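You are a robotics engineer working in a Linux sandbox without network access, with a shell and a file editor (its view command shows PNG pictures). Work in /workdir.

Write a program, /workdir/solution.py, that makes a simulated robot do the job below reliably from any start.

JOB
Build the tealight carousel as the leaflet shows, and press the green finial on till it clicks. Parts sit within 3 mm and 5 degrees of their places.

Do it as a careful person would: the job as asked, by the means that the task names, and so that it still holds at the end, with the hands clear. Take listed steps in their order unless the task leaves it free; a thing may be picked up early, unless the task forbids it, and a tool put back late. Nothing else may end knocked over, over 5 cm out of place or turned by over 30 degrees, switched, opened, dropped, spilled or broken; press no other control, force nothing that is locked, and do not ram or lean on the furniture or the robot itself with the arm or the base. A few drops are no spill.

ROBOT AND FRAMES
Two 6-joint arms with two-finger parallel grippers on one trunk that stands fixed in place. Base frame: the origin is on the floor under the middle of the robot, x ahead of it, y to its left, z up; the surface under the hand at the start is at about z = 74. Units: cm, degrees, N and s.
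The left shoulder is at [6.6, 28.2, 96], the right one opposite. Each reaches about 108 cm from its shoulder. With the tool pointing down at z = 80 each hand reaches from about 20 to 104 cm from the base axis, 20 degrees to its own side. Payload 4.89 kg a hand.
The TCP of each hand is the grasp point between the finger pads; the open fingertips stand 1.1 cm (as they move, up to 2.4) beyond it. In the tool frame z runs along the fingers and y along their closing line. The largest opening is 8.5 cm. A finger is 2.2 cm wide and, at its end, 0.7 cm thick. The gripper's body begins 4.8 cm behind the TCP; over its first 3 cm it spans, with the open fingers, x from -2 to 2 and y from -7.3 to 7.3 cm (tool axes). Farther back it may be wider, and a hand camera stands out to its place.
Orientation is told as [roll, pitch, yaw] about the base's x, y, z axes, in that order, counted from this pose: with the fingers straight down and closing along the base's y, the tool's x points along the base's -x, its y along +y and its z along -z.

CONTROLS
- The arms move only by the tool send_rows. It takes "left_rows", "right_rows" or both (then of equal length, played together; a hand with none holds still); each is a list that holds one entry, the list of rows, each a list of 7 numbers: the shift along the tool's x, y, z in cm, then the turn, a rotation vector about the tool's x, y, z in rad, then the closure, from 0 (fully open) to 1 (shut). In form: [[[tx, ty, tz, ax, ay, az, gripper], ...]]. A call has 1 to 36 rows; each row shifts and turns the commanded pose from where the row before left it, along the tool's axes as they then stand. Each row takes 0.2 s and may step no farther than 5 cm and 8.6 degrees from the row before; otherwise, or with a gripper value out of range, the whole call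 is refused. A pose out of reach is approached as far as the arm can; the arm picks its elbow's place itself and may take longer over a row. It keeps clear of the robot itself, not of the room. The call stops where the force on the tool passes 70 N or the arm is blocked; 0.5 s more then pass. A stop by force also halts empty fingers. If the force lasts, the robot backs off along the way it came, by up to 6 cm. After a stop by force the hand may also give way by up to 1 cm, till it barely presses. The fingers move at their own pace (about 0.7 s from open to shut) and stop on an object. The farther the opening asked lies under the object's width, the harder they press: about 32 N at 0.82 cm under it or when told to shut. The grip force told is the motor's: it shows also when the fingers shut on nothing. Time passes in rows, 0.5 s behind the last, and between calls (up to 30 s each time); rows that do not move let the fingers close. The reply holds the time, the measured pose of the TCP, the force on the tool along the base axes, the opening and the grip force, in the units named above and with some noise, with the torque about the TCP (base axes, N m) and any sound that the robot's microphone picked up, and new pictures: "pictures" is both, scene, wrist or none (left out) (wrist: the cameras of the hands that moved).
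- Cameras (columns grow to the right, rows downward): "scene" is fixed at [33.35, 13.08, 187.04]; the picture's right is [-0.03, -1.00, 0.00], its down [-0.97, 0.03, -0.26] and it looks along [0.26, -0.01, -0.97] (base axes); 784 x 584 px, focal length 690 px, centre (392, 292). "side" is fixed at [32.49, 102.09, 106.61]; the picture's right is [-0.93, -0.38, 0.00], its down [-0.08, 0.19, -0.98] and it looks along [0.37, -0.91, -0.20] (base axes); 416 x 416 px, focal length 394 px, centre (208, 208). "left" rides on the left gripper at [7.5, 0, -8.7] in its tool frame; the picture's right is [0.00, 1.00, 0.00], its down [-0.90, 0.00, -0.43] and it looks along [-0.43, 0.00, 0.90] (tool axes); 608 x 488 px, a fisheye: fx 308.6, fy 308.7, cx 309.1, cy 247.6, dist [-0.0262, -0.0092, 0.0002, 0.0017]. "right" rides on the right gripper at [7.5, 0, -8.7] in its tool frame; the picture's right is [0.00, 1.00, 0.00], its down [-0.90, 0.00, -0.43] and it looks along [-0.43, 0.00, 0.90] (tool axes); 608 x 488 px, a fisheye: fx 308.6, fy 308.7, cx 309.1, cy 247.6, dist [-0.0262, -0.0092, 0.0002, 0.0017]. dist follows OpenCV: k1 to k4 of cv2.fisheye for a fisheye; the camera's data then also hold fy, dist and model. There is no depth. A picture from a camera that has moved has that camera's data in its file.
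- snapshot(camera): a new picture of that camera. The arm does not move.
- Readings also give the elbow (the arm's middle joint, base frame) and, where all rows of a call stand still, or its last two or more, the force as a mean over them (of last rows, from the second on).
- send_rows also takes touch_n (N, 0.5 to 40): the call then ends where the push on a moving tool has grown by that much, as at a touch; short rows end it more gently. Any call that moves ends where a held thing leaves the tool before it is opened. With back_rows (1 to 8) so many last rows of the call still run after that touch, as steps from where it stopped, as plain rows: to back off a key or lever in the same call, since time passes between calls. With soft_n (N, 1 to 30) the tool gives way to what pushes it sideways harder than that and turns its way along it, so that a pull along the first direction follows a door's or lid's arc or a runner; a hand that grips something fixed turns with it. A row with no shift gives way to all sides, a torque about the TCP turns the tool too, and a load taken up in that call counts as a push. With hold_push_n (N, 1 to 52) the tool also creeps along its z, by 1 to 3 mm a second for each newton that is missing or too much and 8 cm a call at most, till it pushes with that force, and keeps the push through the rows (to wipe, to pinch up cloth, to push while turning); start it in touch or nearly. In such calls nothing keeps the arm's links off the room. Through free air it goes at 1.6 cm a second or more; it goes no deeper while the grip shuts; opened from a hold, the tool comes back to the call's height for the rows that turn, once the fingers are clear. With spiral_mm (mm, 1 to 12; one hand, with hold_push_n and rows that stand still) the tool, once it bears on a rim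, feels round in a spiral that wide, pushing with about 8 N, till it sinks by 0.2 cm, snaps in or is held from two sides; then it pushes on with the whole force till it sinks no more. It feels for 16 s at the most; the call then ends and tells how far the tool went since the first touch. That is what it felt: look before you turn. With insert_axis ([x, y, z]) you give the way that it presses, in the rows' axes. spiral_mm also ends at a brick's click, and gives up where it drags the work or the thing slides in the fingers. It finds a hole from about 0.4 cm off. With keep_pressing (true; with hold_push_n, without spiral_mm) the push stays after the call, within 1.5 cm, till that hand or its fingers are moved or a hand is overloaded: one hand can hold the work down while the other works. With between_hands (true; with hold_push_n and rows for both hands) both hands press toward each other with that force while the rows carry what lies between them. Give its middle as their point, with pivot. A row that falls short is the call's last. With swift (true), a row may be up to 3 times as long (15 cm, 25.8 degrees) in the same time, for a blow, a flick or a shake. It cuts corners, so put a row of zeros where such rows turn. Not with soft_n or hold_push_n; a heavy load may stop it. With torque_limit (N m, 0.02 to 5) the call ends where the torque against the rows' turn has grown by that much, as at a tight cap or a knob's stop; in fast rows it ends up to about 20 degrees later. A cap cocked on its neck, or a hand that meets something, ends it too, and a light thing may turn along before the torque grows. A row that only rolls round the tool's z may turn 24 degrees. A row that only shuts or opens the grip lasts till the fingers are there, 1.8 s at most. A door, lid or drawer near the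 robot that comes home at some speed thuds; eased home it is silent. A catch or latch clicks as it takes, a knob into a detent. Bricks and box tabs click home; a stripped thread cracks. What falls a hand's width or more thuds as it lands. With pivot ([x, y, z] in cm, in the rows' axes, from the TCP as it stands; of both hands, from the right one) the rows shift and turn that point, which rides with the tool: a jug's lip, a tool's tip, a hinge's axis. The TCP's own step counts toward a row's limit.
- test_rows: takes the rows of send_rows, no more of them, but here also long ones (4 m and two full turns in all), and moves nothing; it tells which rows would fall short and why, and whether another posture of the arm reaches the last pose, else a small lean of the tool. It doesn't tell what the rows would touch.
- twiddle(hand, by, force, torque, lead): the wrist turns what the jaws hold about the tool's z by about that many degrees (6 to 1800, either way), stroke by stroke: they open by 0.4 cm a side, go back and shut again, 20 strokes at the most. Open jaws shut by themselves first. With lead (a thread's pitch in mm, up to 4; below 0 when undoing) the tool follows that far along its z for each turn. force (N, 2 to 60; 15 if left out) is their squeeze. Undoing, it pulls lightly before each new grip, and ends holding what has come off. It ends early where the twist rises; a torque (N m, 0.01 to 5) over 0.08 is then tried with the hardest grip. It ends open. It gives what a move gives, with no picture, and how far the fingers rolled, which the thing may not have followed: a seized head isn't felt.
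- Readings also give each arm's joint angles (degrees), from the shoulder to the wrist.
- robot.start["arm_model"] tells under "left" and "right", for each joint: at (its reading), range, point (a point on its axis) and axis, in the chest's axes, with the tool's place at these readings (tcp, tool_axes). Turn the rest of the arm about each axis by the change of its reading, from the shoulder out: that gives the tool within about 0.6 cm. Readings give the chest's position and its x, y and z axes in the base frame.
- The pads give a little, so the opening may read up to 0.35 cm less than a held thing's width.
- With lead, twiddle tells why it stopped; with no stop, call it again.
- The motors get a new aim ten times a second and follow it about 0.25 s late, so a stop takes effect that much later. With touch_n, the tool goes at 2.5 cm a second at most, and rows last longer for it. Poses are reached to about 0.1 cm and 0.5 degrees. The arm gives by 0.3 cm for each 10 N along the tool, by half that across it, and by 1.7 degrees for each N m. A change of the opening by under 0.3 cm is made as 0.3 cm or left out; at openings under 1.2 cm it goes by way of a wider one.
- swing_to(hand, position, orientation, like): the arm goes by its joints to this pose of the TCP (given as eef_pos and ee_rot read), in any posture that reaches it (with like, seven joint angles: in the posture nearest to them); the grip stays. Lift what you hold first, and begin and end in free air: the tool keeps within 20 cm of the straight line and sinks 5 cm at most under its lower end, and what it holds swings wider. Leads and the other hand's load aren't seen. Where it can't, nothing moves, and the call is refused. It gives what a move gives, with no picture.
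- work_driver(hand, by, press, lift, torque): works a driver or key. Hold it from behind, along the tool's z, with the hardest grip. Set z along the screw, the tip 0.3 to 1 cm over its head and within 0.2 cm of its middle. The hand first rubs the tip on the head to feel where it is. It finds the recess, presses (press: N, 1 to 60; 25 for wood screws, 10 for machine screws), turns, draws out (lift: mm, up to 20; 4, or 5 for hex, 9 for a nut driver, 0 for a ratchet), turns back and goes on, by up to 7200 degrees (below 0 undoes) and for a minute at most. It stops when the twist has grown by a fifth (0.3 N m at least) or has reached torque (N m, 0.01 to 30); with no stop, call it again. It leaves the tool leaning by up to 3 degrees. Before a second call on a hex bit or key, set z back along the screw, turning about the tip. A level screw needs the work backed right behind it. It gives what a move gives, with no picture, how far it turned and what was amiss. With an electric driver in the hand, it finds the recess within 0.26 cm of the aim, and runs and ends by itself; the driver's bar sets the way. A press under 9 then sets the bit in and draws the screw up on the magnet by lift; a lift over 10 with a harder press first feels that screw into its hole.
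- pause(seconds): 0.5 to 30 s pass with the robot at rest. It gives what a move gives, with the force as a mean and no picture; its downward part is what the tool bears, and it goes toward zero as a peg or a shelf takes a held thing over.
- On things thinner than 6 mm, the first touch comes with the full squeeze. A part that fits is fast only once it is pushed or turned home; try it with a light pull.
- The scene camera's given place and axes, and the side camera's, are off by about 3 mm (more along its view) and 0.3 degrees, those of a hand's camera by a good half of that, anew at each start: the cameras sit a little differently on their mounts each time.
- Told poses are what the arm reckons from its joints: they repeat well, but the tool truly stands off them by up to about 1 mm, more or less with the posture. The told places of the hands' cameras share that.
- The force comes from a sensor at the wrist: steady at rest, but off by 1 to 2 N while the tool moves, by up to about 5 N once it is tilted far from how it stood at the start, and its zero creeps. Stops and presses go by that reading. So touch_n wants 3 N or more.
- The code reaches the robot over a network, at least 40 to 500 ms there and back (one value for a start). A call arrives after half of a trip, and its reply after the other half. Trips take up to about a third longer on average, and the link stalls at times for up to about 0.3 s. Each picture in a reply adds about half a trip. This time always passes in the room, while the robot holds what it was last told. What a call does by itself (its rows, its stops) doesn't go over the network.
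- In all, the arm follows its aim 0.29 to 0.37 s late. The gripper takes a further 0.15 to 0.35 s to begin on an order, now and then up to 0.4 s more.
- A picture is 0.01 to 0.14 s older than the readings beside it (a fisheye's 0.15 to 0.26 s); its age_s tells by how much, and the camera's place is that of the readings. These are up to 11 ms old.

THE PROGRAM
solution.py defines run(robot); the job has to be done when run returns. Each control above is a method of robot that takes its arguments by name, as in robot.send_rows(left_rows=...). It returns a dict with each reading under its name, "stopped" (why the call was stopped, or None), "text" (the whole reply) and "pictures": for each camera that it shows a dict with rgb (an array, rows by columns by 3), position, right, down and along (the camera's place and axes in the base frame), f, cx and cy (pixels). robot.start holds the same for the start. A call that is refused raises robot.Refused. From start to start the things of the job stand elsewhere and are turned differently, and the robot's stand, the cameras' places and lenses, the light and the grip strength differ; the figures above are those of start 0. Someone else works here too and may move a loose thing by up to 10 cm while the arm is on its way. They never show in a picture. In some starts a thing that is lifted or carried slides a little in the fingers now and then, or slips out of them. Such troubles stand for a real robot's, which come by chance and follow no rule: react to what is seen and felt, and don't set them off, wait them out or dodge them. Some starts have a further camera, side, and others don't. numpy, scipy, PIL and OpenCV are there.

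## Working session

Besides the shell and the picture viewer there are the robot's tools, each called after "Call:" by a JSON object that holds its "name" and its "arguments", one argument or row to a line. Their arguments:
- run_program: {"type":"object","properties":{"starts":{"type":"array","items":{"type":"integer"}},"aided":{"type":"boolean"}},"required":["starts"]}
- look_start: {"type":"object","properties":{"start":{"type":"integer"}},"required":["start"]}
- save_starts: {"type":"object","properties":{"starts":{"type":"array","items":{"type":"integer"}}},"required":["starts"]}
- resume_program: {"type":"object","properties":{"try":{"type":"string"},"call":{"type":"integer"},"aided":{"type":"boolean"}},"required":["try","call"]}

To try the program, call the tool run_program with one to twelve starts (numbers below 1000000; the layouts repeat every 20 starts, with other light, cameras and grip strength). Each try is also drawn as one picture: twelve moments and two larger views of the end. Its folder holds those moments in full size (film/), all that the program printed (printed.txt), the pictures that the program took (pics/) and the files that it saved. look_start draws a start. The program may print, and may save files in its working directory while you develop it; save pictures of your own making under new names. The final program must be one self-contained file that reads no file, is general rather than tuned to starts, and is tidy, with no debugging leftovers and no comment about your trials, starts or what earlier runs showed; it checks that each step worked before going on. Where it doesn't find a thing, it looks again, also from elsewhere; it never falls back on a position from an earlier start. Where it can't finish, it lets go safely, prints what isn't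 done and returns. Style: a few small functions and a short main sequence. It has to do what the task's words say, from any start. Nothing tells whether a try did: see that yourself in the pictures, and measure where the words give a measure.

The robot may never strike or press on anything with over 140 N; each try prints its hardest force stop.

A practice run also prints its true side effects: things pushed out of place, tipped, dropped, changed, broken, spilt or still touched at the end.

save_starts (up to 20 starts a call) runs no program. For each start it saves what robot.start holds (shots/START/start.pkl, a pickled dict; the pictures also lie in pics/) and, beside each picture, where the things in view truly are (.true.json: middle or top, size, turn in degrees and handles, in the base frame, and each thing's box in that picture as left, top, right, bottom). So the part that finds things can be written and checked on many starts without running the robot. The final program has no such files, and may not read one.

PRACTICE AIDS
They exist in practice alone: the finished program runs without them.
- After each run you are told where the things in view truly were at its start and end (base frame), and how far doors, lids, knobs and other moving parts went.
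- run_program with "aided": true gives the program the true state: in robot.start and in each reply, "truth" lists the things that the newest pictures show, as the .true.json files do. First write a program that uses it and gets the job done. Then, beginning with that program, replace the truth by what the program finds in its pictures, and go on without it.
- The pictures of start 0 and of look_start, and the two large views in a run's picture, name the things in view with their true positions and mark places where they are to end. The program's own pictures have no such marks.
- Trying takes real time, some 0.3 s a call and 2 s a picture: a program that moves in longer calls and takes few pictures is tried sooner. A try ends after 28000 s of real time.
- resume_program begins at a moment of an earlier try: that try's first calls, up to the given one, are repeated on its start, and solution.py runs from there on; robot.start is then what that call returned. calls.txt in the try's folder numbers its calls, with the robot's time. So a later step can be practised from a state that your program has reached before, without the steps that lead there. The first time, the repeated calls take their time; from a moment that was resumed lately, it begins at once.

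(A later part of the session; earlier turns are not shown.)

Call:
{"name": "resume_program", "arguments": {
  "try": "032_start3",
  "call": 685
}}

```text
start 3: the program ran to its end; ended at 3580 s after 656 calls; force stops 0; side effects: none; picture: runs/035_start3/film.png
truly, at the start (base frame, cm): carousel base middle [71.5, 13.0, 76.0], turned -95.0 degrees; tealight middle [63.0, 45.1, 75.1], turned -126.0 degrees; tealight middle [58.1, 37.3, 75.1], turned -110.0 degrees; tealight middle [71.2, 49.6, 75.1], turned 177.0 degrees; tealight middle [45.0, 45.8, 75.1], turned 133.0 degrees; green mast middle [67.2, 34.3, 80.3], turned 92.0 degrees; brass spindle middle [56.9, 18.9, 77.5], turned -99.0 degrees; red hub middle [53.6, -14.3, 75.3], turned 46.0 degrees; wooden vane middle [79.2, -4.5, 75.1], turned -76.0 degrees; wooden vane middle [65.8, -28.7, 76.3], turned -25.0 degrees; wooden vane middle [81.8, -34.3, 75.1], turned 78.0 degrees; wooden vane middle [88.6, -8.5, 75.1], turned 23.0 degrees; wooden vane middle [48.9, 4.0, 75.1], turned 72.0 degrees; wooden vane middle [61.9, -6.6, 75.1], turned -107.0 degrees; green finial middle [55.7, 26.4, 74.9], turned -34.0 degrees; vane holder middle [67.2, -14.5, 75.4], turned -90.0 degrees
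truly, at the end (base frame, cm): carousel base middle [78.4, 13.5, 76.0], turned -56.0 degrees; tealight middle [71.9, 14.8, 76.9], turned -108.0 degrees; tealight middle [77.1, 7.0, 76.9], turned -105.0 degrees; tealight middle [79.6, 20.0, 76.9], turned -179.0 degrees; tealight middle [85.1, 12.6, 77.3], turned 121.0 degrees; green mast middle [78.4, 13.6, 81.5], turned 137.0 degrees; brass spindle middle [78.4, 13.5, 89.0], turned 22.0 degrees; red hub middle [78.5, 13.5, 90.0], turned 1.0 degrees; wooden vane middle [75.2, 19.0, 91.0], turned 121.0 degrees; wooden vane middle [51.1, 30.4, 75.1], turned 151.0 degrees; wooden vane middle [47.6, -21.4, 75.1], turned -179.0 degrees; wooden vane middle [81.8, 8.0, 91.0], turned -59.0 degrees; wooden vane middle [75.3, 7.9, 91.0], turned -119.0 degrees; wooden vane middle [49.2, -20.4, 75.3], turned -103.0 degrees; green finial middle [47.7, 19.8, 75.7], turned 95.0 degrees; pink tablet middle [36.9, -52.0, 79.0], turned -90.0 degrees
Trouble: the finial could not be gripped where it lay.
Trouble: the hub is not where it was.
Trouble: the vane does not sit right.
Trouble: the hub does not sit right.
Trouble: the vane does not sit right.
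Trouble: the vane does not sit right.
Trouble: the vane does not sit right.
Trouble: the base is not where it was.
Trouble: no loose vane is in sight.
Trouble: no loose vane is in sight.
Trouble: the base is not where it was.
Trouble: the base is not where it was.
Trouble: the base is not where it was.
Trouble: the base is not where it was.
Trouble: the base is not where it was.
Trouble: the base is not where it was.
Trouble: the base is not where it was.
Not done: 5 x vane, 1 x finial, the finial's click
```

```bash
cd /workdir; ls runs/035_start3 | head -30; wc -l runs/035_start3/log.txt; cat dev/lg.sh; wc -l dev/p*.py
```

```text
calls.txt
film
film.png
log.txt
ov
pics
printed.txt
solution.py
244 runs/035_start3/log.txt
#!/bin/bash
# lg.sh RUN START FROM TO
sed -n "$3,$4p" /workdir/runs/$(printf %03d $1)_start$2/log.txt | sed -E 's/ f [0-9.]+ F \[[^]]*\]//g; s/TROUBLE (.*)$/TROUBLE \1/; s/([ (-])0\./\1./g; s/STOP row [0-9]+ \((left|right) hand\)/STOP/g' | cut -c1-${5:-150}
  173 dev/p1_geometry.py
   95 dev/p2_robot.py
  163 dev/p3_parts.py
  214 dev/p4_vision.py
  250 dev/p5_find.py
  186 dev/p6_hand.py
  333 dev/p7_plan.py
  486 dev/p8_job.py
 1900 total
```

```bash
cd /workdir/dev; cat p8_job.py
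```

```text
from p7_plan import *
from dbg import log


# ---------------------------------------------------------------- moving and looking

def travel(cell, hand, goal):
    hand.go(between(hand.tool, goal, 1.0) if near(hand.tool, goal, 1.5, 6) else plan_route(cell, hand, goal))


def park(cell, *hands):
    for hand in hands:
        if not hand.held and not near(hand.tool, home(hand.side), 2, 20):
            travel(cell, hand, home(hand.side))


def look_at(cell, point, distance, sights=(Z,), screens=()):
    plan = plan_view(cell, point, distance, np.array(sights), screens)
    if not plan.hand:
        raise Trouble("no hand gets a view")
    park(cell, cell.other(plan.hand))
    plan.hand.opening = OPEN
    travel(cell, plan.hand, plan.pose)
    return cell.look(plan.hand)


def try_look(cell, *aim):
    """A list with the view that look_at gives, or an empty one if no hand gets there."""
    try:
        return [look_at(cell, *aim)]
    except Trouble:
        log("noview", None, *cell.hands)
        return []


def sights_of(thing):
    """From where a thing is best seen. Only one end, seen aslant, tells which way up a mast or a tealight is."""
    if thing.kind not in (MAST, TEALIGHT):
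        return [Z]
    axis = thing.pose[:3, 2]
    return circle(1, 1.8, 12) if abs(axis[2]) > 0.5 else [Z + axis, Z - axis]


def locate(cell, thing, distance=11.0):
    """Finds a thing from close by, looking from two sides if it does not simply rest on the table."""
    kind = thing.kind
    others = [other for other in cell.things if not other.stands_on(thing) and other.kind is not LEAFLET]
    views = try_look(cell, thing.middle, distance, sights_of(thing), others)
    if not views:
        return False
    poses = resting_poses(kind, thing.middle, others)
    if kind in STEPS:
        poses += [seat for seat in cell.seats(kind) if norm(apply(seat, kind.shape.middle) - thing.middle) < 3]
    fit = identify(views, kind, poses, 3, others)
    log("locate", views[0], fit, kind)
    if kind in STEPS and fit.score < (0.65 if kind is MAST else 0.75) + 0.05 * min(thing.tries, 3):
        aside = [sight for sight in circle(1, 1.1, 12) if angle(sight, views[0].eye - thing.middle) > 35]
        views += try_look(cell, thing.middle, distance, aside, others)
    if len(views) == 2:
        fit = find_tumbled(views, kind, thing.middle, others)
        log("tumbled", views, fit, kind)
    if fit.score < (0.5 if kind in STEPS else 0.6):
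        return False
    cell.relocate(thing, turned_like(kind, right_way_up(views, kind, fit.pose, others), thing.pose))
    log("wick" if kind is TEALIGHT else "peg", None, by_wick.log, round(thing.pose[2, 2], 1)) if kind in (TEALIGHT, VANE) else 0
    measure_neighbours(cell, views, thing)
    return True


def measure_neighbours(cell, views, thing):
    """Refines the poses of the loose things that a hand has to pass on its way to this one."""
    for other in cell.loose():
        if other.kind is not LEAFLET and 0 < norm(other.middle - thing.middle) < other.kind.shape.radius + 11:
            fit = judge(views, other.kind, other.pose, pose(other.middle), (0.5, 0.5, 0.04, 0.5, 0.5, 3),
                        cell.without(other), (10, 7, 4, 3, 2))
            if fit.score > 0.65:
                cell.relocate(other, fit.pose)


def turned_like(kind, T, before):
    """Of the poses that look like T, the one nearest to the pose before."""
    if kind not in SYMMETRY or min(T[2, 2], before[2, 2]) < 0.9:
        return T
    return T @ turn(Z, heading(before) - heading(T) - wrap(heading(before) - heading(T), SYMMETRY[kind]))


def survey(cell):
    """Checks the loose things in the fixed camera's picture, and searches it for those that have moved."""
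    def moved():
        return [thing for thing in cell.loose() if not still_there(view, thing, cell.without(thing))]

    view = cell.overview()
    if len(cell.things) == sum(STOCK.values()) and not moved():
        return
    park(cell, *cell.hands)
    view, base = cell.overview(), cell.find(BASE)
    gone = moved()
    if not base:
        cell.wall, cell.cloth = find_wall(view), np.vstack([cell.cloth, find_cloth(view)])
    log("moved", None, [(thing.kind.name, thing.middle.round(1)) for thing in gone])
    cell.things = cell.without(*gone)
    for kind, count in STOCK.items():
        earlier = [thing for thing in gone if thing.kind is kind]
        others = [thing for thing in cell.things if not any(thing.stands_on(old) for old in earlier)]
        found = search(view, kind, count - sum(thing.kind is kind for thing in cell.things), others)
        cell.things += found + earlier[len(found):]
        if kind is BASE and earlier and found:
            cell.things[-1] = base
            cell.relocate(base, turned_like(BASE, found[0].pose, base.pose))
    log("survey", view, cell.things)
    if not cell.find(BASE):
        raise Trouble("the base is not in sight")
    if base in (None, *gone):
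        seen = cell.find(BASE).middle
        if locate(cell, cell.find(BASE), 14) and not base:
            cell.scene_error = pose(cell.find(BASE).middle - seen)
            for thing in cell.without(cell.find(BASE)):
                thing.pose = cell.scene_error @ thing.pose


def sightings(cell, kind):
    """Where loose parts of a kind seem to be: in the fixed camera's pictures, then in a hand's, all over the table."""
    for _ in range(3):
        survey(cell)
        loose = [thing for thing in cell.loose() if thing.kind is kind]
        yield from sorted(loose, key=lambda thing: 50 * thing.tries + norm(thing.middle - cell.find(BASE).middle))[:1]
    spots = box(range(34, 95, 18), range(-40, 60, 22), [TABLE])
    for spot in spots[np.argsort(norm(spots - cell.find(BASE).middle))]:
        for view in try_look(cell, spot, 16):
            for part in search(view, kind, 1, cell.things):
                cell.things.append(part)
                yield part


def seek(cell, kind):
    for part in sightings(cell, kind):
        if locate(cell, part):
            return part
        cell.things.remove(part)
        cell.vary(0.4)
    raise Trouble(f"no loose {kind.name} is in sight")


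def measure(cell, view, thing, sideways, height, tilt):
    """Refines the pose of a thing that is where it is thought to be, with so much doubt, unless it is hidden."""
    def refined(poses):
        doubt = (sideways, sideways, height, tilt, tilt, spin)
        return best(judge([view], kind, T, pose(T[:3, 3]), doubt, others) for T in poses)

    kind, others = thing.kind, cell.without(thing)
    spin = 3 if kind is not HUB else 8 if len(cell.built(VANE)) < 6 else 0.1  # Only open holes show the hub's turn.
    if len(view.outline(kind.shape, thing.pose, others)[0]) < 40:
        return
    fit = refined(thing.pose @ turn(Z, yaw) for yaw in ((0, -2, 2) if kind is BASE else [0]))
    if fit.score < 0.72:
        poses = [thing.pose @ turn(Z, yaw) for yaw in (range(-24, 25, 6) if kind in SYMMETRY and spin > 1 else [0])]
        other = refined(guess.pose for guess in match(view, view.evidence(kind, others), kind.marks, poses, 1.5))
        fit = other if other.score > fit.score + 0.05 else fit
    log("measure", view, fit, thing.kind, thing.pose)
    if fit.score < 0.5:
        raise Trouble(f"the {kind.name} is not where it was")
    cell.relocate(thing, fit.pose)


def check_seating(cell, view, part, height, tilt):
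    """Makes sure that a part sits in a seat. Where the view leaves doubt, a closer look decides."""
    part.host, seat = None, part.pose
    with contextlib.suppress(Trouble):
        measure(cell, view, part, 0.1, height, tilt)
        if cell.settle(part):
            return
    cell.relocate(part, seat)
    if not (locate(cell, part) and cell.settle(part)):
        raise Trouble(f"the {part.kind.name} does not sit right")


def measure_held(cell, views, hand):
    part, others = hand.held, cell.without(hand.held)
    fit = find_grip(views, hand, others)
    log("held", views, fit, part.kind, part.pose, hand.tool)
    if fit.score < 0.45:
        raise Trouble(f"the {part.kind.name} does not show in the fingers")
    hand.hold(part, right_way_up(views, part.kind, fit.pose, others), hand.width)
    log("wick" if part.kind is TEALIGHT else "peg", None, by_wick.log, round(part.pose[2, 2], 1)) if part.kind in (TEALIGHT, VANE) else 0


def look_from_beside(cell, hand, host):
    """The other hand's view of a held part, if it gets one, brought into line with the host under that part."""
    views = try_look(cell, hand.held.pose[:3, 3], 9, [side * hand.tool[:3, 1] + 0.7 * Z for side in (1, -1)])
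    for view in views:
        fit = refine([view], *host.figure, pose(host.middle), (0.12, 0.12, 0.12, 0.01, 0.01, 0.01), cell.without(host))
        log("side", view, fit, host.kind, host.pose)
        if fit.score > 0.5:
            view.camera = host.pose @ inv(fit.pose) @ view.camera
    return views


# ---------------------------------------------------------------- handling

def push_out(cell, part):
    """Pushes a part away from what hems it in, if there is a way."""
    for start, way in pushes(cell, part):
        _, hand, _, tool = plan_poking(cell, part, start, way)
        if hand:
            park(cell, cell.other(hand))
            hand.opening = 0
            travel(cell, hand, shift(z=3) @ tool)
            log("push", None, hand, way.round(1), round(angle(tool[:3, 2], -Z)))
            if hand.feel(tool, 0.3):
                hand.feel(pose(way) @ tool, 0.4)
            log("pushed", None, hand, (hand.tool - tool)[:3, 3].round(1))
            return hand.move(shift(z=3) @ hand.tool, 0.6)


def pick(cell, part):
    part.tries += 1
    _, hand, grip, _ = plan = plan_pick(cell, part)
    if not hand:
        push_out(cell, part)
        raise Trouble(f"the {part.kind.name} could not be gripped where it lay")
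    log("pick", None, plan)
    park(cell, cell.other(hand))
    hand.opening = min(grip.width + grip.spare, OPEN)
    travel(cell, hand, part.pose @ grip.tool @ shift(z=-HOVER))
    measure(cell, cell.look(hand), part, 0.5, 0.03, 0.3)
    take(hand, part, grip)
    hand.move(shift(z=4) @ hand.tool, 0.6)
    return hand


def take(hand, part, grip):
    """Closes in on a part from just behind its grip, feeling the way, and shuts the fingers on it."""
    goal = part.pose @ grip.tool
    hand.move(goal @ shift(z=-HOVER + 1), 1.0)
    arrived = hand.feel(goal, 0.4) or norm(hand.tool[:3, 3] - goal[:3, 3]) < 0.3
    if not (arrived and hand.squeeze(part.kind, grip.width)):
        log("missed", None, hand)
        hand.set_opening(grip.width + grip.spare)
        hand.move(hand.tool @ shift(z=-HOVER), 1.0)
        raise Trouble(f"the {hand.name} hand did not get hold of the {part.kind.name}")
    log("taken", None, hand, goal)
    hand.hold(part, hand.tool @ inv(grip.tool), grip.width)


def let_go(hand, retreat):
    hand.held = None
    hand.set_opening(max(hand.width + RELEASE, 1.4))
    hand.move(retreat, 0.8)


def hand_over(cell, giver, plan):
    """Passes the part on, unless it has slid so far that the hands would meet."""
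    part, taker = giver.held, plan.hand
    park(cell, taker)
    travel(cell, giver, plan.pose @ inv(giver.grip))
    view = cell.look(giver)
    taker.opening = min(plan.grip.width + plan.grip.spare, OPEN)
    travel(cell, taker, part.pose @ plan.grip.tool @ shift(z=-HOVER))
    measure_held(cell, [view, cell.look(taker)], giver)
    tools = backed(part.pose @ plan.grip.tool, 0, 1.5, 3.5)
    free = clearance(obstacles(cell, part, [giver]), tools, taker.opening).min() > -0.1
    if free and near(taker.tool, tools[-1], 10, 60) and strain(taker, tools[None]) < np.inf:
        take(taker, part, plan.grip)
        let_go(giver, giver.tool @ shift(z=-HOVER))
        park(cell, giver)


def lower(hand):
    """Lowers the held part till it rests on something, and lets go."""
    height = apply(hand.held.pose, hand.held.kind.shape.corners)[:, 2].min() - TABLE
    hand.feel(shift(z=0.05 - height) @ hand.tool, 0.25)
    log("down", None, hand)
    let_go(hand, shift(z=HOVER) @ hand.tool)


def set_down(cell, hand):
    park(cell, cell.other(hand))
    plan = plan_setting_down(cell, obstacles(cell, hand.held), hand, hand.actual_grip())
    if not plan.hand:
        raise Trouble(f"there is no room to set the {hand.held.kind.name} down")
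    travel(cell, hand, shift(z=3) @ plan.pose @ inv(hand.grip))
    lower(hand)


def under_rotor(cell, part):
    return norm((part.middle - cell.find(BASE).middle)[:2]) < 17.5 and part.tries < 5


def uncover(cell, part):
    """Lays out a part that lies under the rotor. If it is out of reach again, what is built is taken off for it."""
    tops = cell.built(VANE) + cell.built(TEALIGHT) + cell.built(MAST) * (not cell.built(SPINDLE))
    for top in sorted(tops, key=lambda top: (top.kind is not VANE, norm((top.middle - part.middle)[:2]))):
        if not part.tries or plan_pick(cell, part).hand:
            break
        top.host = None
        set_down(cell, pick(cell, top))
    set_down(cell, pick(cell, part))


def line_up(cell, hand):
    """Brings the held part over its seat and returns that seat, or None if the grip does not suit any.

    The host is measured from a little aside, where the part hides nothing, and again from just above.
    """
    part, step = hand.held, STEPS[hand.held.kind]
    host, seat, around = cell.find(step.host), None, obstacles(cell, hand.held)
    for height, aside in ((3.5, 4.5), (1.5, 0)):
        seat = plan_placing(cell, around, hand, part.kind, hand.actual_grip(), seat).pose
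        if seat is None:
            return None
        over = seat @ shift(z=step.depth + height) @ inv(hand.grip)
        tools = np.array([pose(-share * aside * unit(over[:3, 0] * (1, 1, 0))) @ over for share in (1, 0.6, 0.3)])
        free = (clearance(around, tools, hand.width, hand.side) > 0.5) & (strain(hand, tools[:, None]) < np.inf)
        travel(cell, hand, [*tools[free], over][0])
        view = cell.look(hand)
        measure(cell, view, cell.find(BASE), 0.3, 0.03, 0.05)
        if host.kind is not BASE:
            measure(cell, view, host, 0.1, 0.03, 0.3)
        around = obstacles(cell, part)
    measure_held(cell, [view, *look_from_beside(cell, hand, host)], hand)
    park(cell, cell.other(hand))
    return plan_placing(cell, around, hand, part.kind, hand.actual_grip(), seat).pose


def square_rotor(cell, hand):
    """Turns the hub by the vane in it till it stands to the rings as in the leaflet; returns that turn."""
    hub = cell.find(HUB)
    drift = wrap(heading(hub.pose) - heading(cell.find(BASE).pose), 30)
    change = hub.pose @ turn(Z, -drift * (abs(drift) > 2)) @ inv(hub.pose)
    hand.move(change @ hand.tool, 0.2)
    cell.relocate(hub, change @ hub.pose)
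    return change


def put_in(cell, hand):
    """Lowers the held part into its seat and lets go, unless it stops short; tells whether it is in."""
    part, step = hand.held, STEPS[hand.held.kind]
    park(cell, cell.other(hand))
    seat = line_up(cell, hand)
    if seat is None:
        return False

    def tool_at(height):
        return seat @ shift(z=height) @ inv(hand.grip)

    travel(cell, hand, tool_at(step.depth + 1))
    hand.move(tool_at(step.depth + 0.35), 0.1)
    if hand.feel(tool_at(max(step.depth - 0.5, 0)), 0.08):
        hand.feel(tool_at(-0.5), 0.2)
    log("in", None, hand, inv(seat) @ part.pose)
    if (inv(seat) @ part.pose)[2, 3] > step.slack:
        hand.move(tool_at(step.depth + 2), 0.5)
        hand.whim += 0.3
        return False
    if part.kind is VANE:
        seat = square_rotor(cell, hand) @ seat
    let_go(hand, shift(z=HOVER) @ hand.tool)
    part.pose = seat
    check_seating(cell, cell.look(hand), part, 0.1, 1)
    log("seated", None, inv(seat) @ part.pose)
    return True


def install(cell, kind):
    """One go at one part: it is picked up, passed on or laid out anew as need be, and put in."""
    log("install", None, kind.name, len(cell.built(kind)))
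    for _ in range(7):
        hand = next((hand for hand in cell.hands if hand.held), None)
        if not hand:
            part = seek(cell, kind)
            if cell.settle(part):
                return
            if under_rotor(cell, part) and not plan_pick(cell, part).hand:
                return uncover(cell, part)
            hand = pick(cell, part)
        around, grip = obstacles(cell, hand.held), hand.actual_grip()
        if grip.final and plan_placing(cell, around, hand, kind, grip).hand:
            if put_in(cell, hand):
                return
            continue
        plan = plan_handover(cell, around, hand, kind, grip, placing_costs(cell, around, kind))
        log("handover", None, plan)
        if plan.cost < SETTING_DOWN + 1:
            hand_over(cell, hand, plan)
        else:
            set_down(cell, hand)
    raise Trouble(f"no good grip on the {kind.name}")


def press(cell, finial):
    """Presses the finial straight down with the shut fingertips till it clicks; each new go may press harder."""
    finial.tries += 1
    _, hand, _, tool = plan_poking(cell, finial, apply(finial.pose, 3.4 * Z), -0.2 * Z)
    if not hand:
        raise Trouble("no hand reaches the finial's top")
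    park(cell, cell.other(hand))
    hand.opening = 0
    travel(cell, hand, shift(z=3) @ tool)
    hand.move(shift(z=0.8) @ tool, 0.4)
    idle = hand.force[2]
    hand.feel(shift(z=-0.6) @ tool, 0.1)
    down = 0.2 * unit(-Z - tool[2, 2] * tool[:3, 2])  # The arm gives twice as much along the tool as across it.
    for steps in range(1, 21):
        hand.follow([pose(down) @ hand.tool])
        log("press", None, hand, inv(tool) @ hand.tool, cell.clicked)
        if cell.clicked or hand.reply["stopped"] or hand.force[2] - idle > min(18 + 8 * finial.tries, 54):
            break
    hand.follow(between(hand.tool, pose(-steps * down) @ hand.tool, 0.4))
    hand.move(shift(z=3) @ tool, 0.6)
    log("pressed", None, hand, [h.sounds for h in cell.hands])
    if not cell.clicked:
        raise Trouble("the finial did not click")


def inspect(cell):
    """Looks the carousel over from above; a part that is not in its place counts as loose again."""
    parts = [part for kind in STEPS for part in cell.built(kind)]
    if not parts:
        return
    view = look_at(cell, np.r_[cell.find(BASE).middle[:2], parts[-1].middle[2]], 12)
    measure(cell, view, cell.find(BASE), 0.3, 0.03, 0.05)
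    if vanes := cell.built(VANE):
        hub = cell.find(HUB)
        cell.relocate(hub, hub.pose @ turn(Z, find_turn(view, hub, vanes, cell.without(*vanes))))
    for part in parts:
        shown = [len(view.outline(*part.figure, others)[0]) for others in (cell.without(part), ())]
        if shown[0] > 0.6 * shown[1] and not (part.kind is FINIAL and cell.clicked):
            check_seating(cell, view, part, 0.02, 0.2)


def empty_hands(cell):
    for hand in cell.hands:
        if hand.held:
            set_down(cell, hand)


# ---------------------------------------------------------------- the job

def build(cell):
    """Takes stock of what is done, and does the rest in the leaflet's order."""
    survey(cell)
    empty_hands(cell)
    inspect(cell)
    while kind := cell.next_kind():
        if kind is VANE and cell.find(FINIAL) in cell.loose() and under_rotor(cell, cell.find(FINIAL)):
            uncover(cell, seek(cell, FINIAL))
        else:
            install(cell, kind)
        for hand in cell.hands:
            hand.whim = 0.0
    if not cell.clicked:
        press(cell, cell.find(FINIAL))
    inspect(cell)


def withdraw(cell):
    try:
        empty_hands(cell)
    finally:
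        for hand in cell.hands:
            if hand.held:
                lower(hand)
    park(cell, *cell.hands)


def persist(cell, work, tries):
    """Takes the work up again after each trouble, till there have been so many with no part put in between."""
    failures = Counter()
    while max(failures.values(), default=0) < tries:
        try:
            return work(cell)
        except Exception as trouble:
            import traceback; isinstance(trouble, (Trouble, cell.robot.Refused)) or print(traceback.format_exc()[-300:])  # DEBUG
            print(f"Trouble: {trouble}.")
            log("TROUBLE", None, trouble, *cell.hands)
            failures[sum(thing.host is not None for thing in cell.things)] += 1
            cell.vary(0.4)


def run(robot):
    cell = Cell(robot)
    persist(cell, build, 10)
    persist(cell, withdraw, 4)
    undone = [f"{left} x {kind.name}" for kind in STEPS if (left := STOCK[kind] - len(cell.built(kind)))]
    undone += ["the finial's click"] * (not cell.clicked)
    print("Not done: " + ", ".join(undone) if undone else "The carousel is built, and the finial has clicked on.")
```

```bash
cd /workdir/dev; ./lg.sh 35 3 1 130 170
```

```text
1 measure base .74 (71.58 12.97 73.97) yaw 85.1 tilt .3 d [0.06 .06 .01]
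2 measure vane .88 (71.42 11.17 91.26) yaw -93.6 tilt 1.8 d [-.06  .01 -.01]
3 measure vane .79 (73.19 13.87 91.26) yaw 26.7 tilt 1.5 d [-.04 -.01  .01]
4 measure vane .92 (73.07 11.98 91.26) yaw -33.1 tilt 1.7 d [-.06 -.02  .  ]
5 measure vane .76 (71.66 14.91 91.25) yaw 86.8 tilt 1.9 d [-.05 -.01 -.01]
6 measure vane .92 (69.95 14.00 91.25) yaw 146.6 tilt 1.7 d [-.05 -.03  .01]
7 measure vane .82 (69.89 12.16 91.24) yaw -153.2 tilt 1.7 d [-.06 -.01 -.04]
8 install finial 0 t=1562.7
9 locate finial .76 (69.75 9.52 75.82) yaw -14.9 tilt .3
10 TROUBLE left t=1574.7 gap 8.52 at [ 33.  58. 106.] right t=1583.1 gap 8.52 at [62.  2. 87.] the finial could not be gripped where it lay  
11 measure base .88 (71.54 13.07 74.07) yaw 84.9 tilt .2 d [ .02  .12 -.  ]
12 measure tealight .65 (75.71 7.97 75.87) yaw -50.4 tilt 1.5 d [ .02 -.01 -.  ]
13 measure tealight .97 (66.43 8.91 75.84) yaw -6.5 tilt .6 d [ .   -.05  .  ]
14 measure vane .93 (71.42 11.20 91.35) yaw -93.3 tilt 2.0 d [0.09 .08 .03]
15 measure vane .93 (73.14 13.90 91.36) yaw 26.9 tilt 1.4 d [ .06  .08 -.02]
16 measure vane .87 (73.08 12.03 91.35) yaw -33.0 tilt 1.7 d [ .11  .08 -.02]
17 measure vane .88 (71.66 14.93 91.37) yaw 87.1 tilt 1.4 d [0.09 .07 .  ]
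18 measure vane .91 (69.92 14.06 91.35) yaw 146.7 tilt 1.6 d [ .08  .12 -.01]
19 measure vane .78 (69.86 12.19 91.34) yaw -153.1 tilt 1.7 d [0.07 .08 .  ]
20 install finial 0 t=1605.9
21 locate finial .80 (69.67 9.52 75.78) yaw 22.0 tilt .1
22 tumbled finial .83 (69.81 9.48 75.82) yaw -178.0 tilt 3.7
23 pick 3.7 left w .78 final True tilt 12 in-part 10 at [71. 11. 91.]
24 measure vane .91 (71.39 11.10 91.28) yaw -93.6 tilt 1.6 d [ .01 -.05  .04]
25 taken left t=1655.2 gap .81 err -.04 .01 .02 | -.1 .1 .0
26 down left t=1665.7 gap .81 STOP: touch  
27 pick 2.7 left w .78 final True tilt 21 in-part 20 at [70. 12. 91.]
28 measure vane .85 (69.81 12.14 91.25) yaw -153.5 tilt 1.8 d [-.01  .02 -.03]
29 taken left t=1684.8 gap .81 err .01 .02 .06 | -.2 -.0 -.3
30 down left t=1695.3 gap .81 
31 pick 6.1 left w 1.78 final True tilt 33 in-part 30 at [70.  9. 76.]
32 measure finial .80 (69.88 9.53 75.83) yaw -174.8 tilt 3.3 d [0.08 .03 .01]
33 taken left t=1719.3 gap 1.79 err .01 -.01 -.00 | -.2 .2 .0
34 down left t=1727.8 gap 1.79 
35 install vane 4 t=1731.8
36 moved [('vane', array([ 47.6, -20. ,  74.7]))]
37 survey {}
38 locate vane .69 (65.72 2.62 75.72) yaw 165.0 tilt 39.2
39 tumbled vane .82 (65.29 2.59 77.52) yaw 166.5 tilt 22.9
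40 peg [0.78 .69] .9
41 pick 2.0 left w .78 final True tilt 23 in-part 0 at [65.  3. 78.]
42 measure vane .82 (65.31 2.65 77.55) yaw 166.5 tilt 23.1 d [0.02 .05 .08]
43 taken left t=1770.2 gap .81 err .00 -.05 .02 | -.4 -.2 .1
44 measure base .61 (71.40 13.02 73.95) yaw 84.8 tilt .1 d [-.08  .08 -.02]
45 measure hub .18 (72.08 15.00 88.64) yaw 98.8 tilt .4 d [0.62 1.97 .  ]
46 TROUBLE left t=1776.9 gap .81 at [64.  9. 99.] right t=1619.7 gap 8.52 at [ 33. -58. 106.] the hub is not where it was  
47 down left t=1785.5 gap .81 STOP: touch a 
48 measure base .78 (71.42 12.96 73.96) yaw 85.0 tilt .1 d [ .02 -.06  .01]
49 measure tealight .98 (66.29 8.82 75.76) yaw -7.1 tilt .5 d [-.04  .02  .01]
50 measure vane .14 (72.85 13.74 91.26) yaw 26.0 tilt 1.6 d [-.18 -.15 -.  ]
51 locate vane .18 (75.22 9.66 76.27) yaw 84.7 tilt 90.1
52 tumbled vane .25 (74.76 18.56 78.61) yaw -119.9 tilt .3
53 TROUBLE left t=1806.8 gap 8.52 at [ 80.  19. 101.] right t=1619.7 gap 8.52 at [ 33. -58. 106.] the vane does not sit right  
54 moved [('vane', array([77.2, 15.9, 91. ]))]
55 survey {}
56 measure base .75 (71.45 12.96 73.98) yaw 84.7 tilt .1 d [0.02 .   .02]
57 measure tealight .98 (66.28 8.81 75.77) yaw -7.1 tilt .5 d [-.01 -.03  .01]
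58 measure hub .13 (71.58 12.95 88.66) yaw 83.0 tilt .4 d [ .08 -.02 -.  ]
59 locate hub .09 (76.02 14.17 78.70) yaw -151.3 tilt 90.2
60 tumbled hub .18 (64.93 13.80 78.41) yaw -4.5 tilt 179.9
61 TROUBLE left t=1846.7 gap 8.52 at [ 68.  13. 100.] right t=1619.7 gap 8.52 at [ 33. -58. 106.] the hub does not sit right  
62 moved [('hub', array([71.5, 13. , 90. ]))]
63 survey {}
64 measure base .77 (71.42 12.93 73.97) yaw 84.6 tilt .1 d [-.03 -.03 -.01]
65 measure tealight .60 (76.52 17.10 75.78) yaw -20.3 tilt 1.5 d [-.01  .03  .  ]
66 measure tealight .98 (66.28 8.79 75.77) yaw -7.4 tilt .5 d [ .03 -.    .01]
67 measure spindle .96 (71.47 12.99 85.48) yaw 7.8 tilt .3 d [0.11 .08 .01]
68 measure vane .17 (73.12 12.17 91.26) yaw -45.3 tilt 1.8 d [-.51 -.51 -.  ]
69 locate vane .26 (70.51 11.93 78.61) yaw -29.5 tilt .1
70 tumbled vane .12 (75.64 15.44 91.39) yaw -155.4 tilt 55.0
71 TROUBLE left t=1876.1 gap 8.52 at [ 77.  13. 101.] right t=1619.7 gap 8.52 at [ 33. -58. 106.] the vane does not sit right  
72 measure base .77 (71.41 12.92 73.96) yaw 84.7 tilt .1 d [-.01 -.01 -.01]
73 measure tealight .76 (76.58 17.18 75.78) yaw -19.6 tilt 1.5 d [0.07 .08 .01]
74 measure tealight .98 (66.26 8.78 75.77) yaw -7.8 tilt .5 d [-.    .01  .01]
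75 measure spindle .93 (71.46 12.96 85.47) yaw 7.8 tilt .3 d [-.   -.02  .01]
76 measure vane .28 (70.19 15.34 91.27) yaw 86.2 tilt 1.5 d [-1.36  .5  -.  ]
77 locate vane .18 (69.06 17.80 76.28) yaw 10.4 tilt 90.1
78 tumbled vane .21 (67.23 10.39 84.74) yaw 26.9 tilt 33.1
79 TROUBLE left t=1905.8 gap 8.52 at [ 74.  17. 101.] right t=1619.7 gap 8.52 at [ 33. -58. 106.] the vane does not sit right  
80 measure base .76 (71.42 12.96 73.96) yaw 85.0 tilt .1 d [ .01  .03 -.01]
81 measure tealight .69 (76.54 17.16 75.77) yaw -19.1 tilt 1.5 d [-.03 -.08  .  ]
82 measure tealight .98 (66.31 8.83 75.76) yaw -7.9 tilt .5 d [0.01 .04 .01]
83 measure spindle .89 (71.48 13.00 85.45) yaw 8.3 tilt .2 d [0.03 .   .  ]
84 measure vane .20 (68.33 12.98 91.26) yaw 143.3 tilt 1.6 d [-1.39 -.79 -.  ]
85 locate vane .60 (65.40 13.18 76.27) yaw 146.2 tilt 90.2
86 tumbled vane .81 (64.19 12.54 75.99) yaw 147.7 tilt 89.9
87 peg [0.81 .6 ] .0
88 TROUBLE left t=1934.2 gap 8.52 at [ 66.  16. 102.] right t=1619.7 gap 8.52 at [ 33. -58. 106.] the vane does not sit right  
89 moved [('vane', array([76.9,  9.4, 90.9])), ('vane', array([71.9, 19.4, 91. ]))]
90 survey {}
91 measure base .79 (71.42 13.02 73.96) yaw 84.5 tilt .3 d [0.   .01 .  ]
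92 measure tealight .78 (76.56 17.18 75.75) yaw -20.2 tilt 1.7 d [-.01 -.01  .01]
93 measure tealight .98 (67.26 18.00 75.74) yaw -17.3 tilt 1.6 d [-.06 -.03  .  ]
94 measure tealight .85 (75.55 7.89 75.79) yaw -51.3 tilt 1.8 d [-.01 -.01  .01]
95 measure tealight .96 (66.28 8.87 75.80) yaw -8.6 tilt .9 d [ .01 -.07  .02]
96 measure spindle .88 (71.44 13.00 85.46) yaw 6.9 tilt .1 d [-.05 -.14  .01]
97 install hub 0 t=1959.8
98 locate hub .89 (44.39 -14.02 73.96) yaw 31.9 tilt .3
99 pick 3.1 left w 5.8 final True tilt 0 in-part 0 at [ 44. -14.  74.]
100 measure hub .96 (44.43 -14.07 73.98) yaw 31.8 tilt .3 d [ .04 -.05  .02]
101 taken left t=1981.3 gap 5.72 err -.01 .04 -.03 | .2 .3 -.1
102 measure base .68 (71.53 12.94 73.97) yaw 84.6 tilt .2 d [ .11 -.08  .  ]
103 measure spindle .92 (71.50 12.99 85.46) yaw 8.8 tilt .2 d [-.04  .08 -.  ]
104 measure base .67 (71.50 12.94 73.97) yaw 84.6 tilt .2 d [-.02  .    .01]
105 side spindle .96 (71.47 12.91 85.57) yaw 8.8 tilt .2 d [-.01 -.08  .1 ]
106 held hub .79 d .01 -.00 .07 | -.2 -4.5 -.0
107 in left t=2022.0 gap 5.72 STOP: touch   .01 -.04 .03 | .1 -.3 -.4
108 measure hub .78 (71.46 13.03 88.71) yaw 53.9 tilt .4 d [-.04  .04  .04]
109 seated .01 .05 .00 | -.4 -.1 -.6
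110 install vane 0 t=2027.7
111 moved [('vane', array([ 47.7, -20. ,  77.2])), ('vane', array([44.4, -7.5, 76.6])), ('vane', array([ 38.9, -11. ,  76.5]))]
112 survey {}
113 locate vane .16 (60.30 14.59 76.80) yaw 38.9 tilt .2
114 tumbled vane .17 (60.47 9.33 80.30) yaw 25.7 tilt 58.0
115 moved [('vane', array([60.2, 14.8, 75.7])), ('vane', array([58.8, 13.9, 76.6]))]
116 survey {}
117 locate vane .44 (63.23 8.44 74.48) yaw 128.1 tilt 88.5
118 tumbled vane .81 (63.40 8.28 76.28) yaw 128.2 tilt 86.4
119 peg [0.88 .73] .1
120 pick 5.4 left w .2 final False tilt 27 in-part 60 at [63.  8. 76.]
121 measure vane .89 (63.43 8.26 76.29) yaw 128.3 tilt 86.7 d [ .02 -.03  .01]
122 taken left t=2115.1 gap .23 err .04 .04 .08 | -.1 .3 .2
123 handover 1.5 right w .78 final True tilt 30 in-part 0 at [ 51. -20.  80.]
124 held vane .85 d .03 -.00 -.05 | -.1 -.8 .0
125 peg [0.85 .75] .9
126 taken right t=2138.2 gap .81 err .03 .04 -.01 | .3 .3 .1
127 measure base .33 (72.46 11.61 73.97) yaw 72.2 tilt .2 d [ .96 -1.33 -.  ]
128 TROUBLE left t=2149.9 gap 1.4 at [ 33.  58. 106.] right t=2158.1 gap .81 at [ 64.  14. 100.] the base is not where it was  
129 moved [('vane', array([47.7, -.1, 75.1])), ('vane', array([60.4,  6.3, 76.6]))]
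130 survey {}
```

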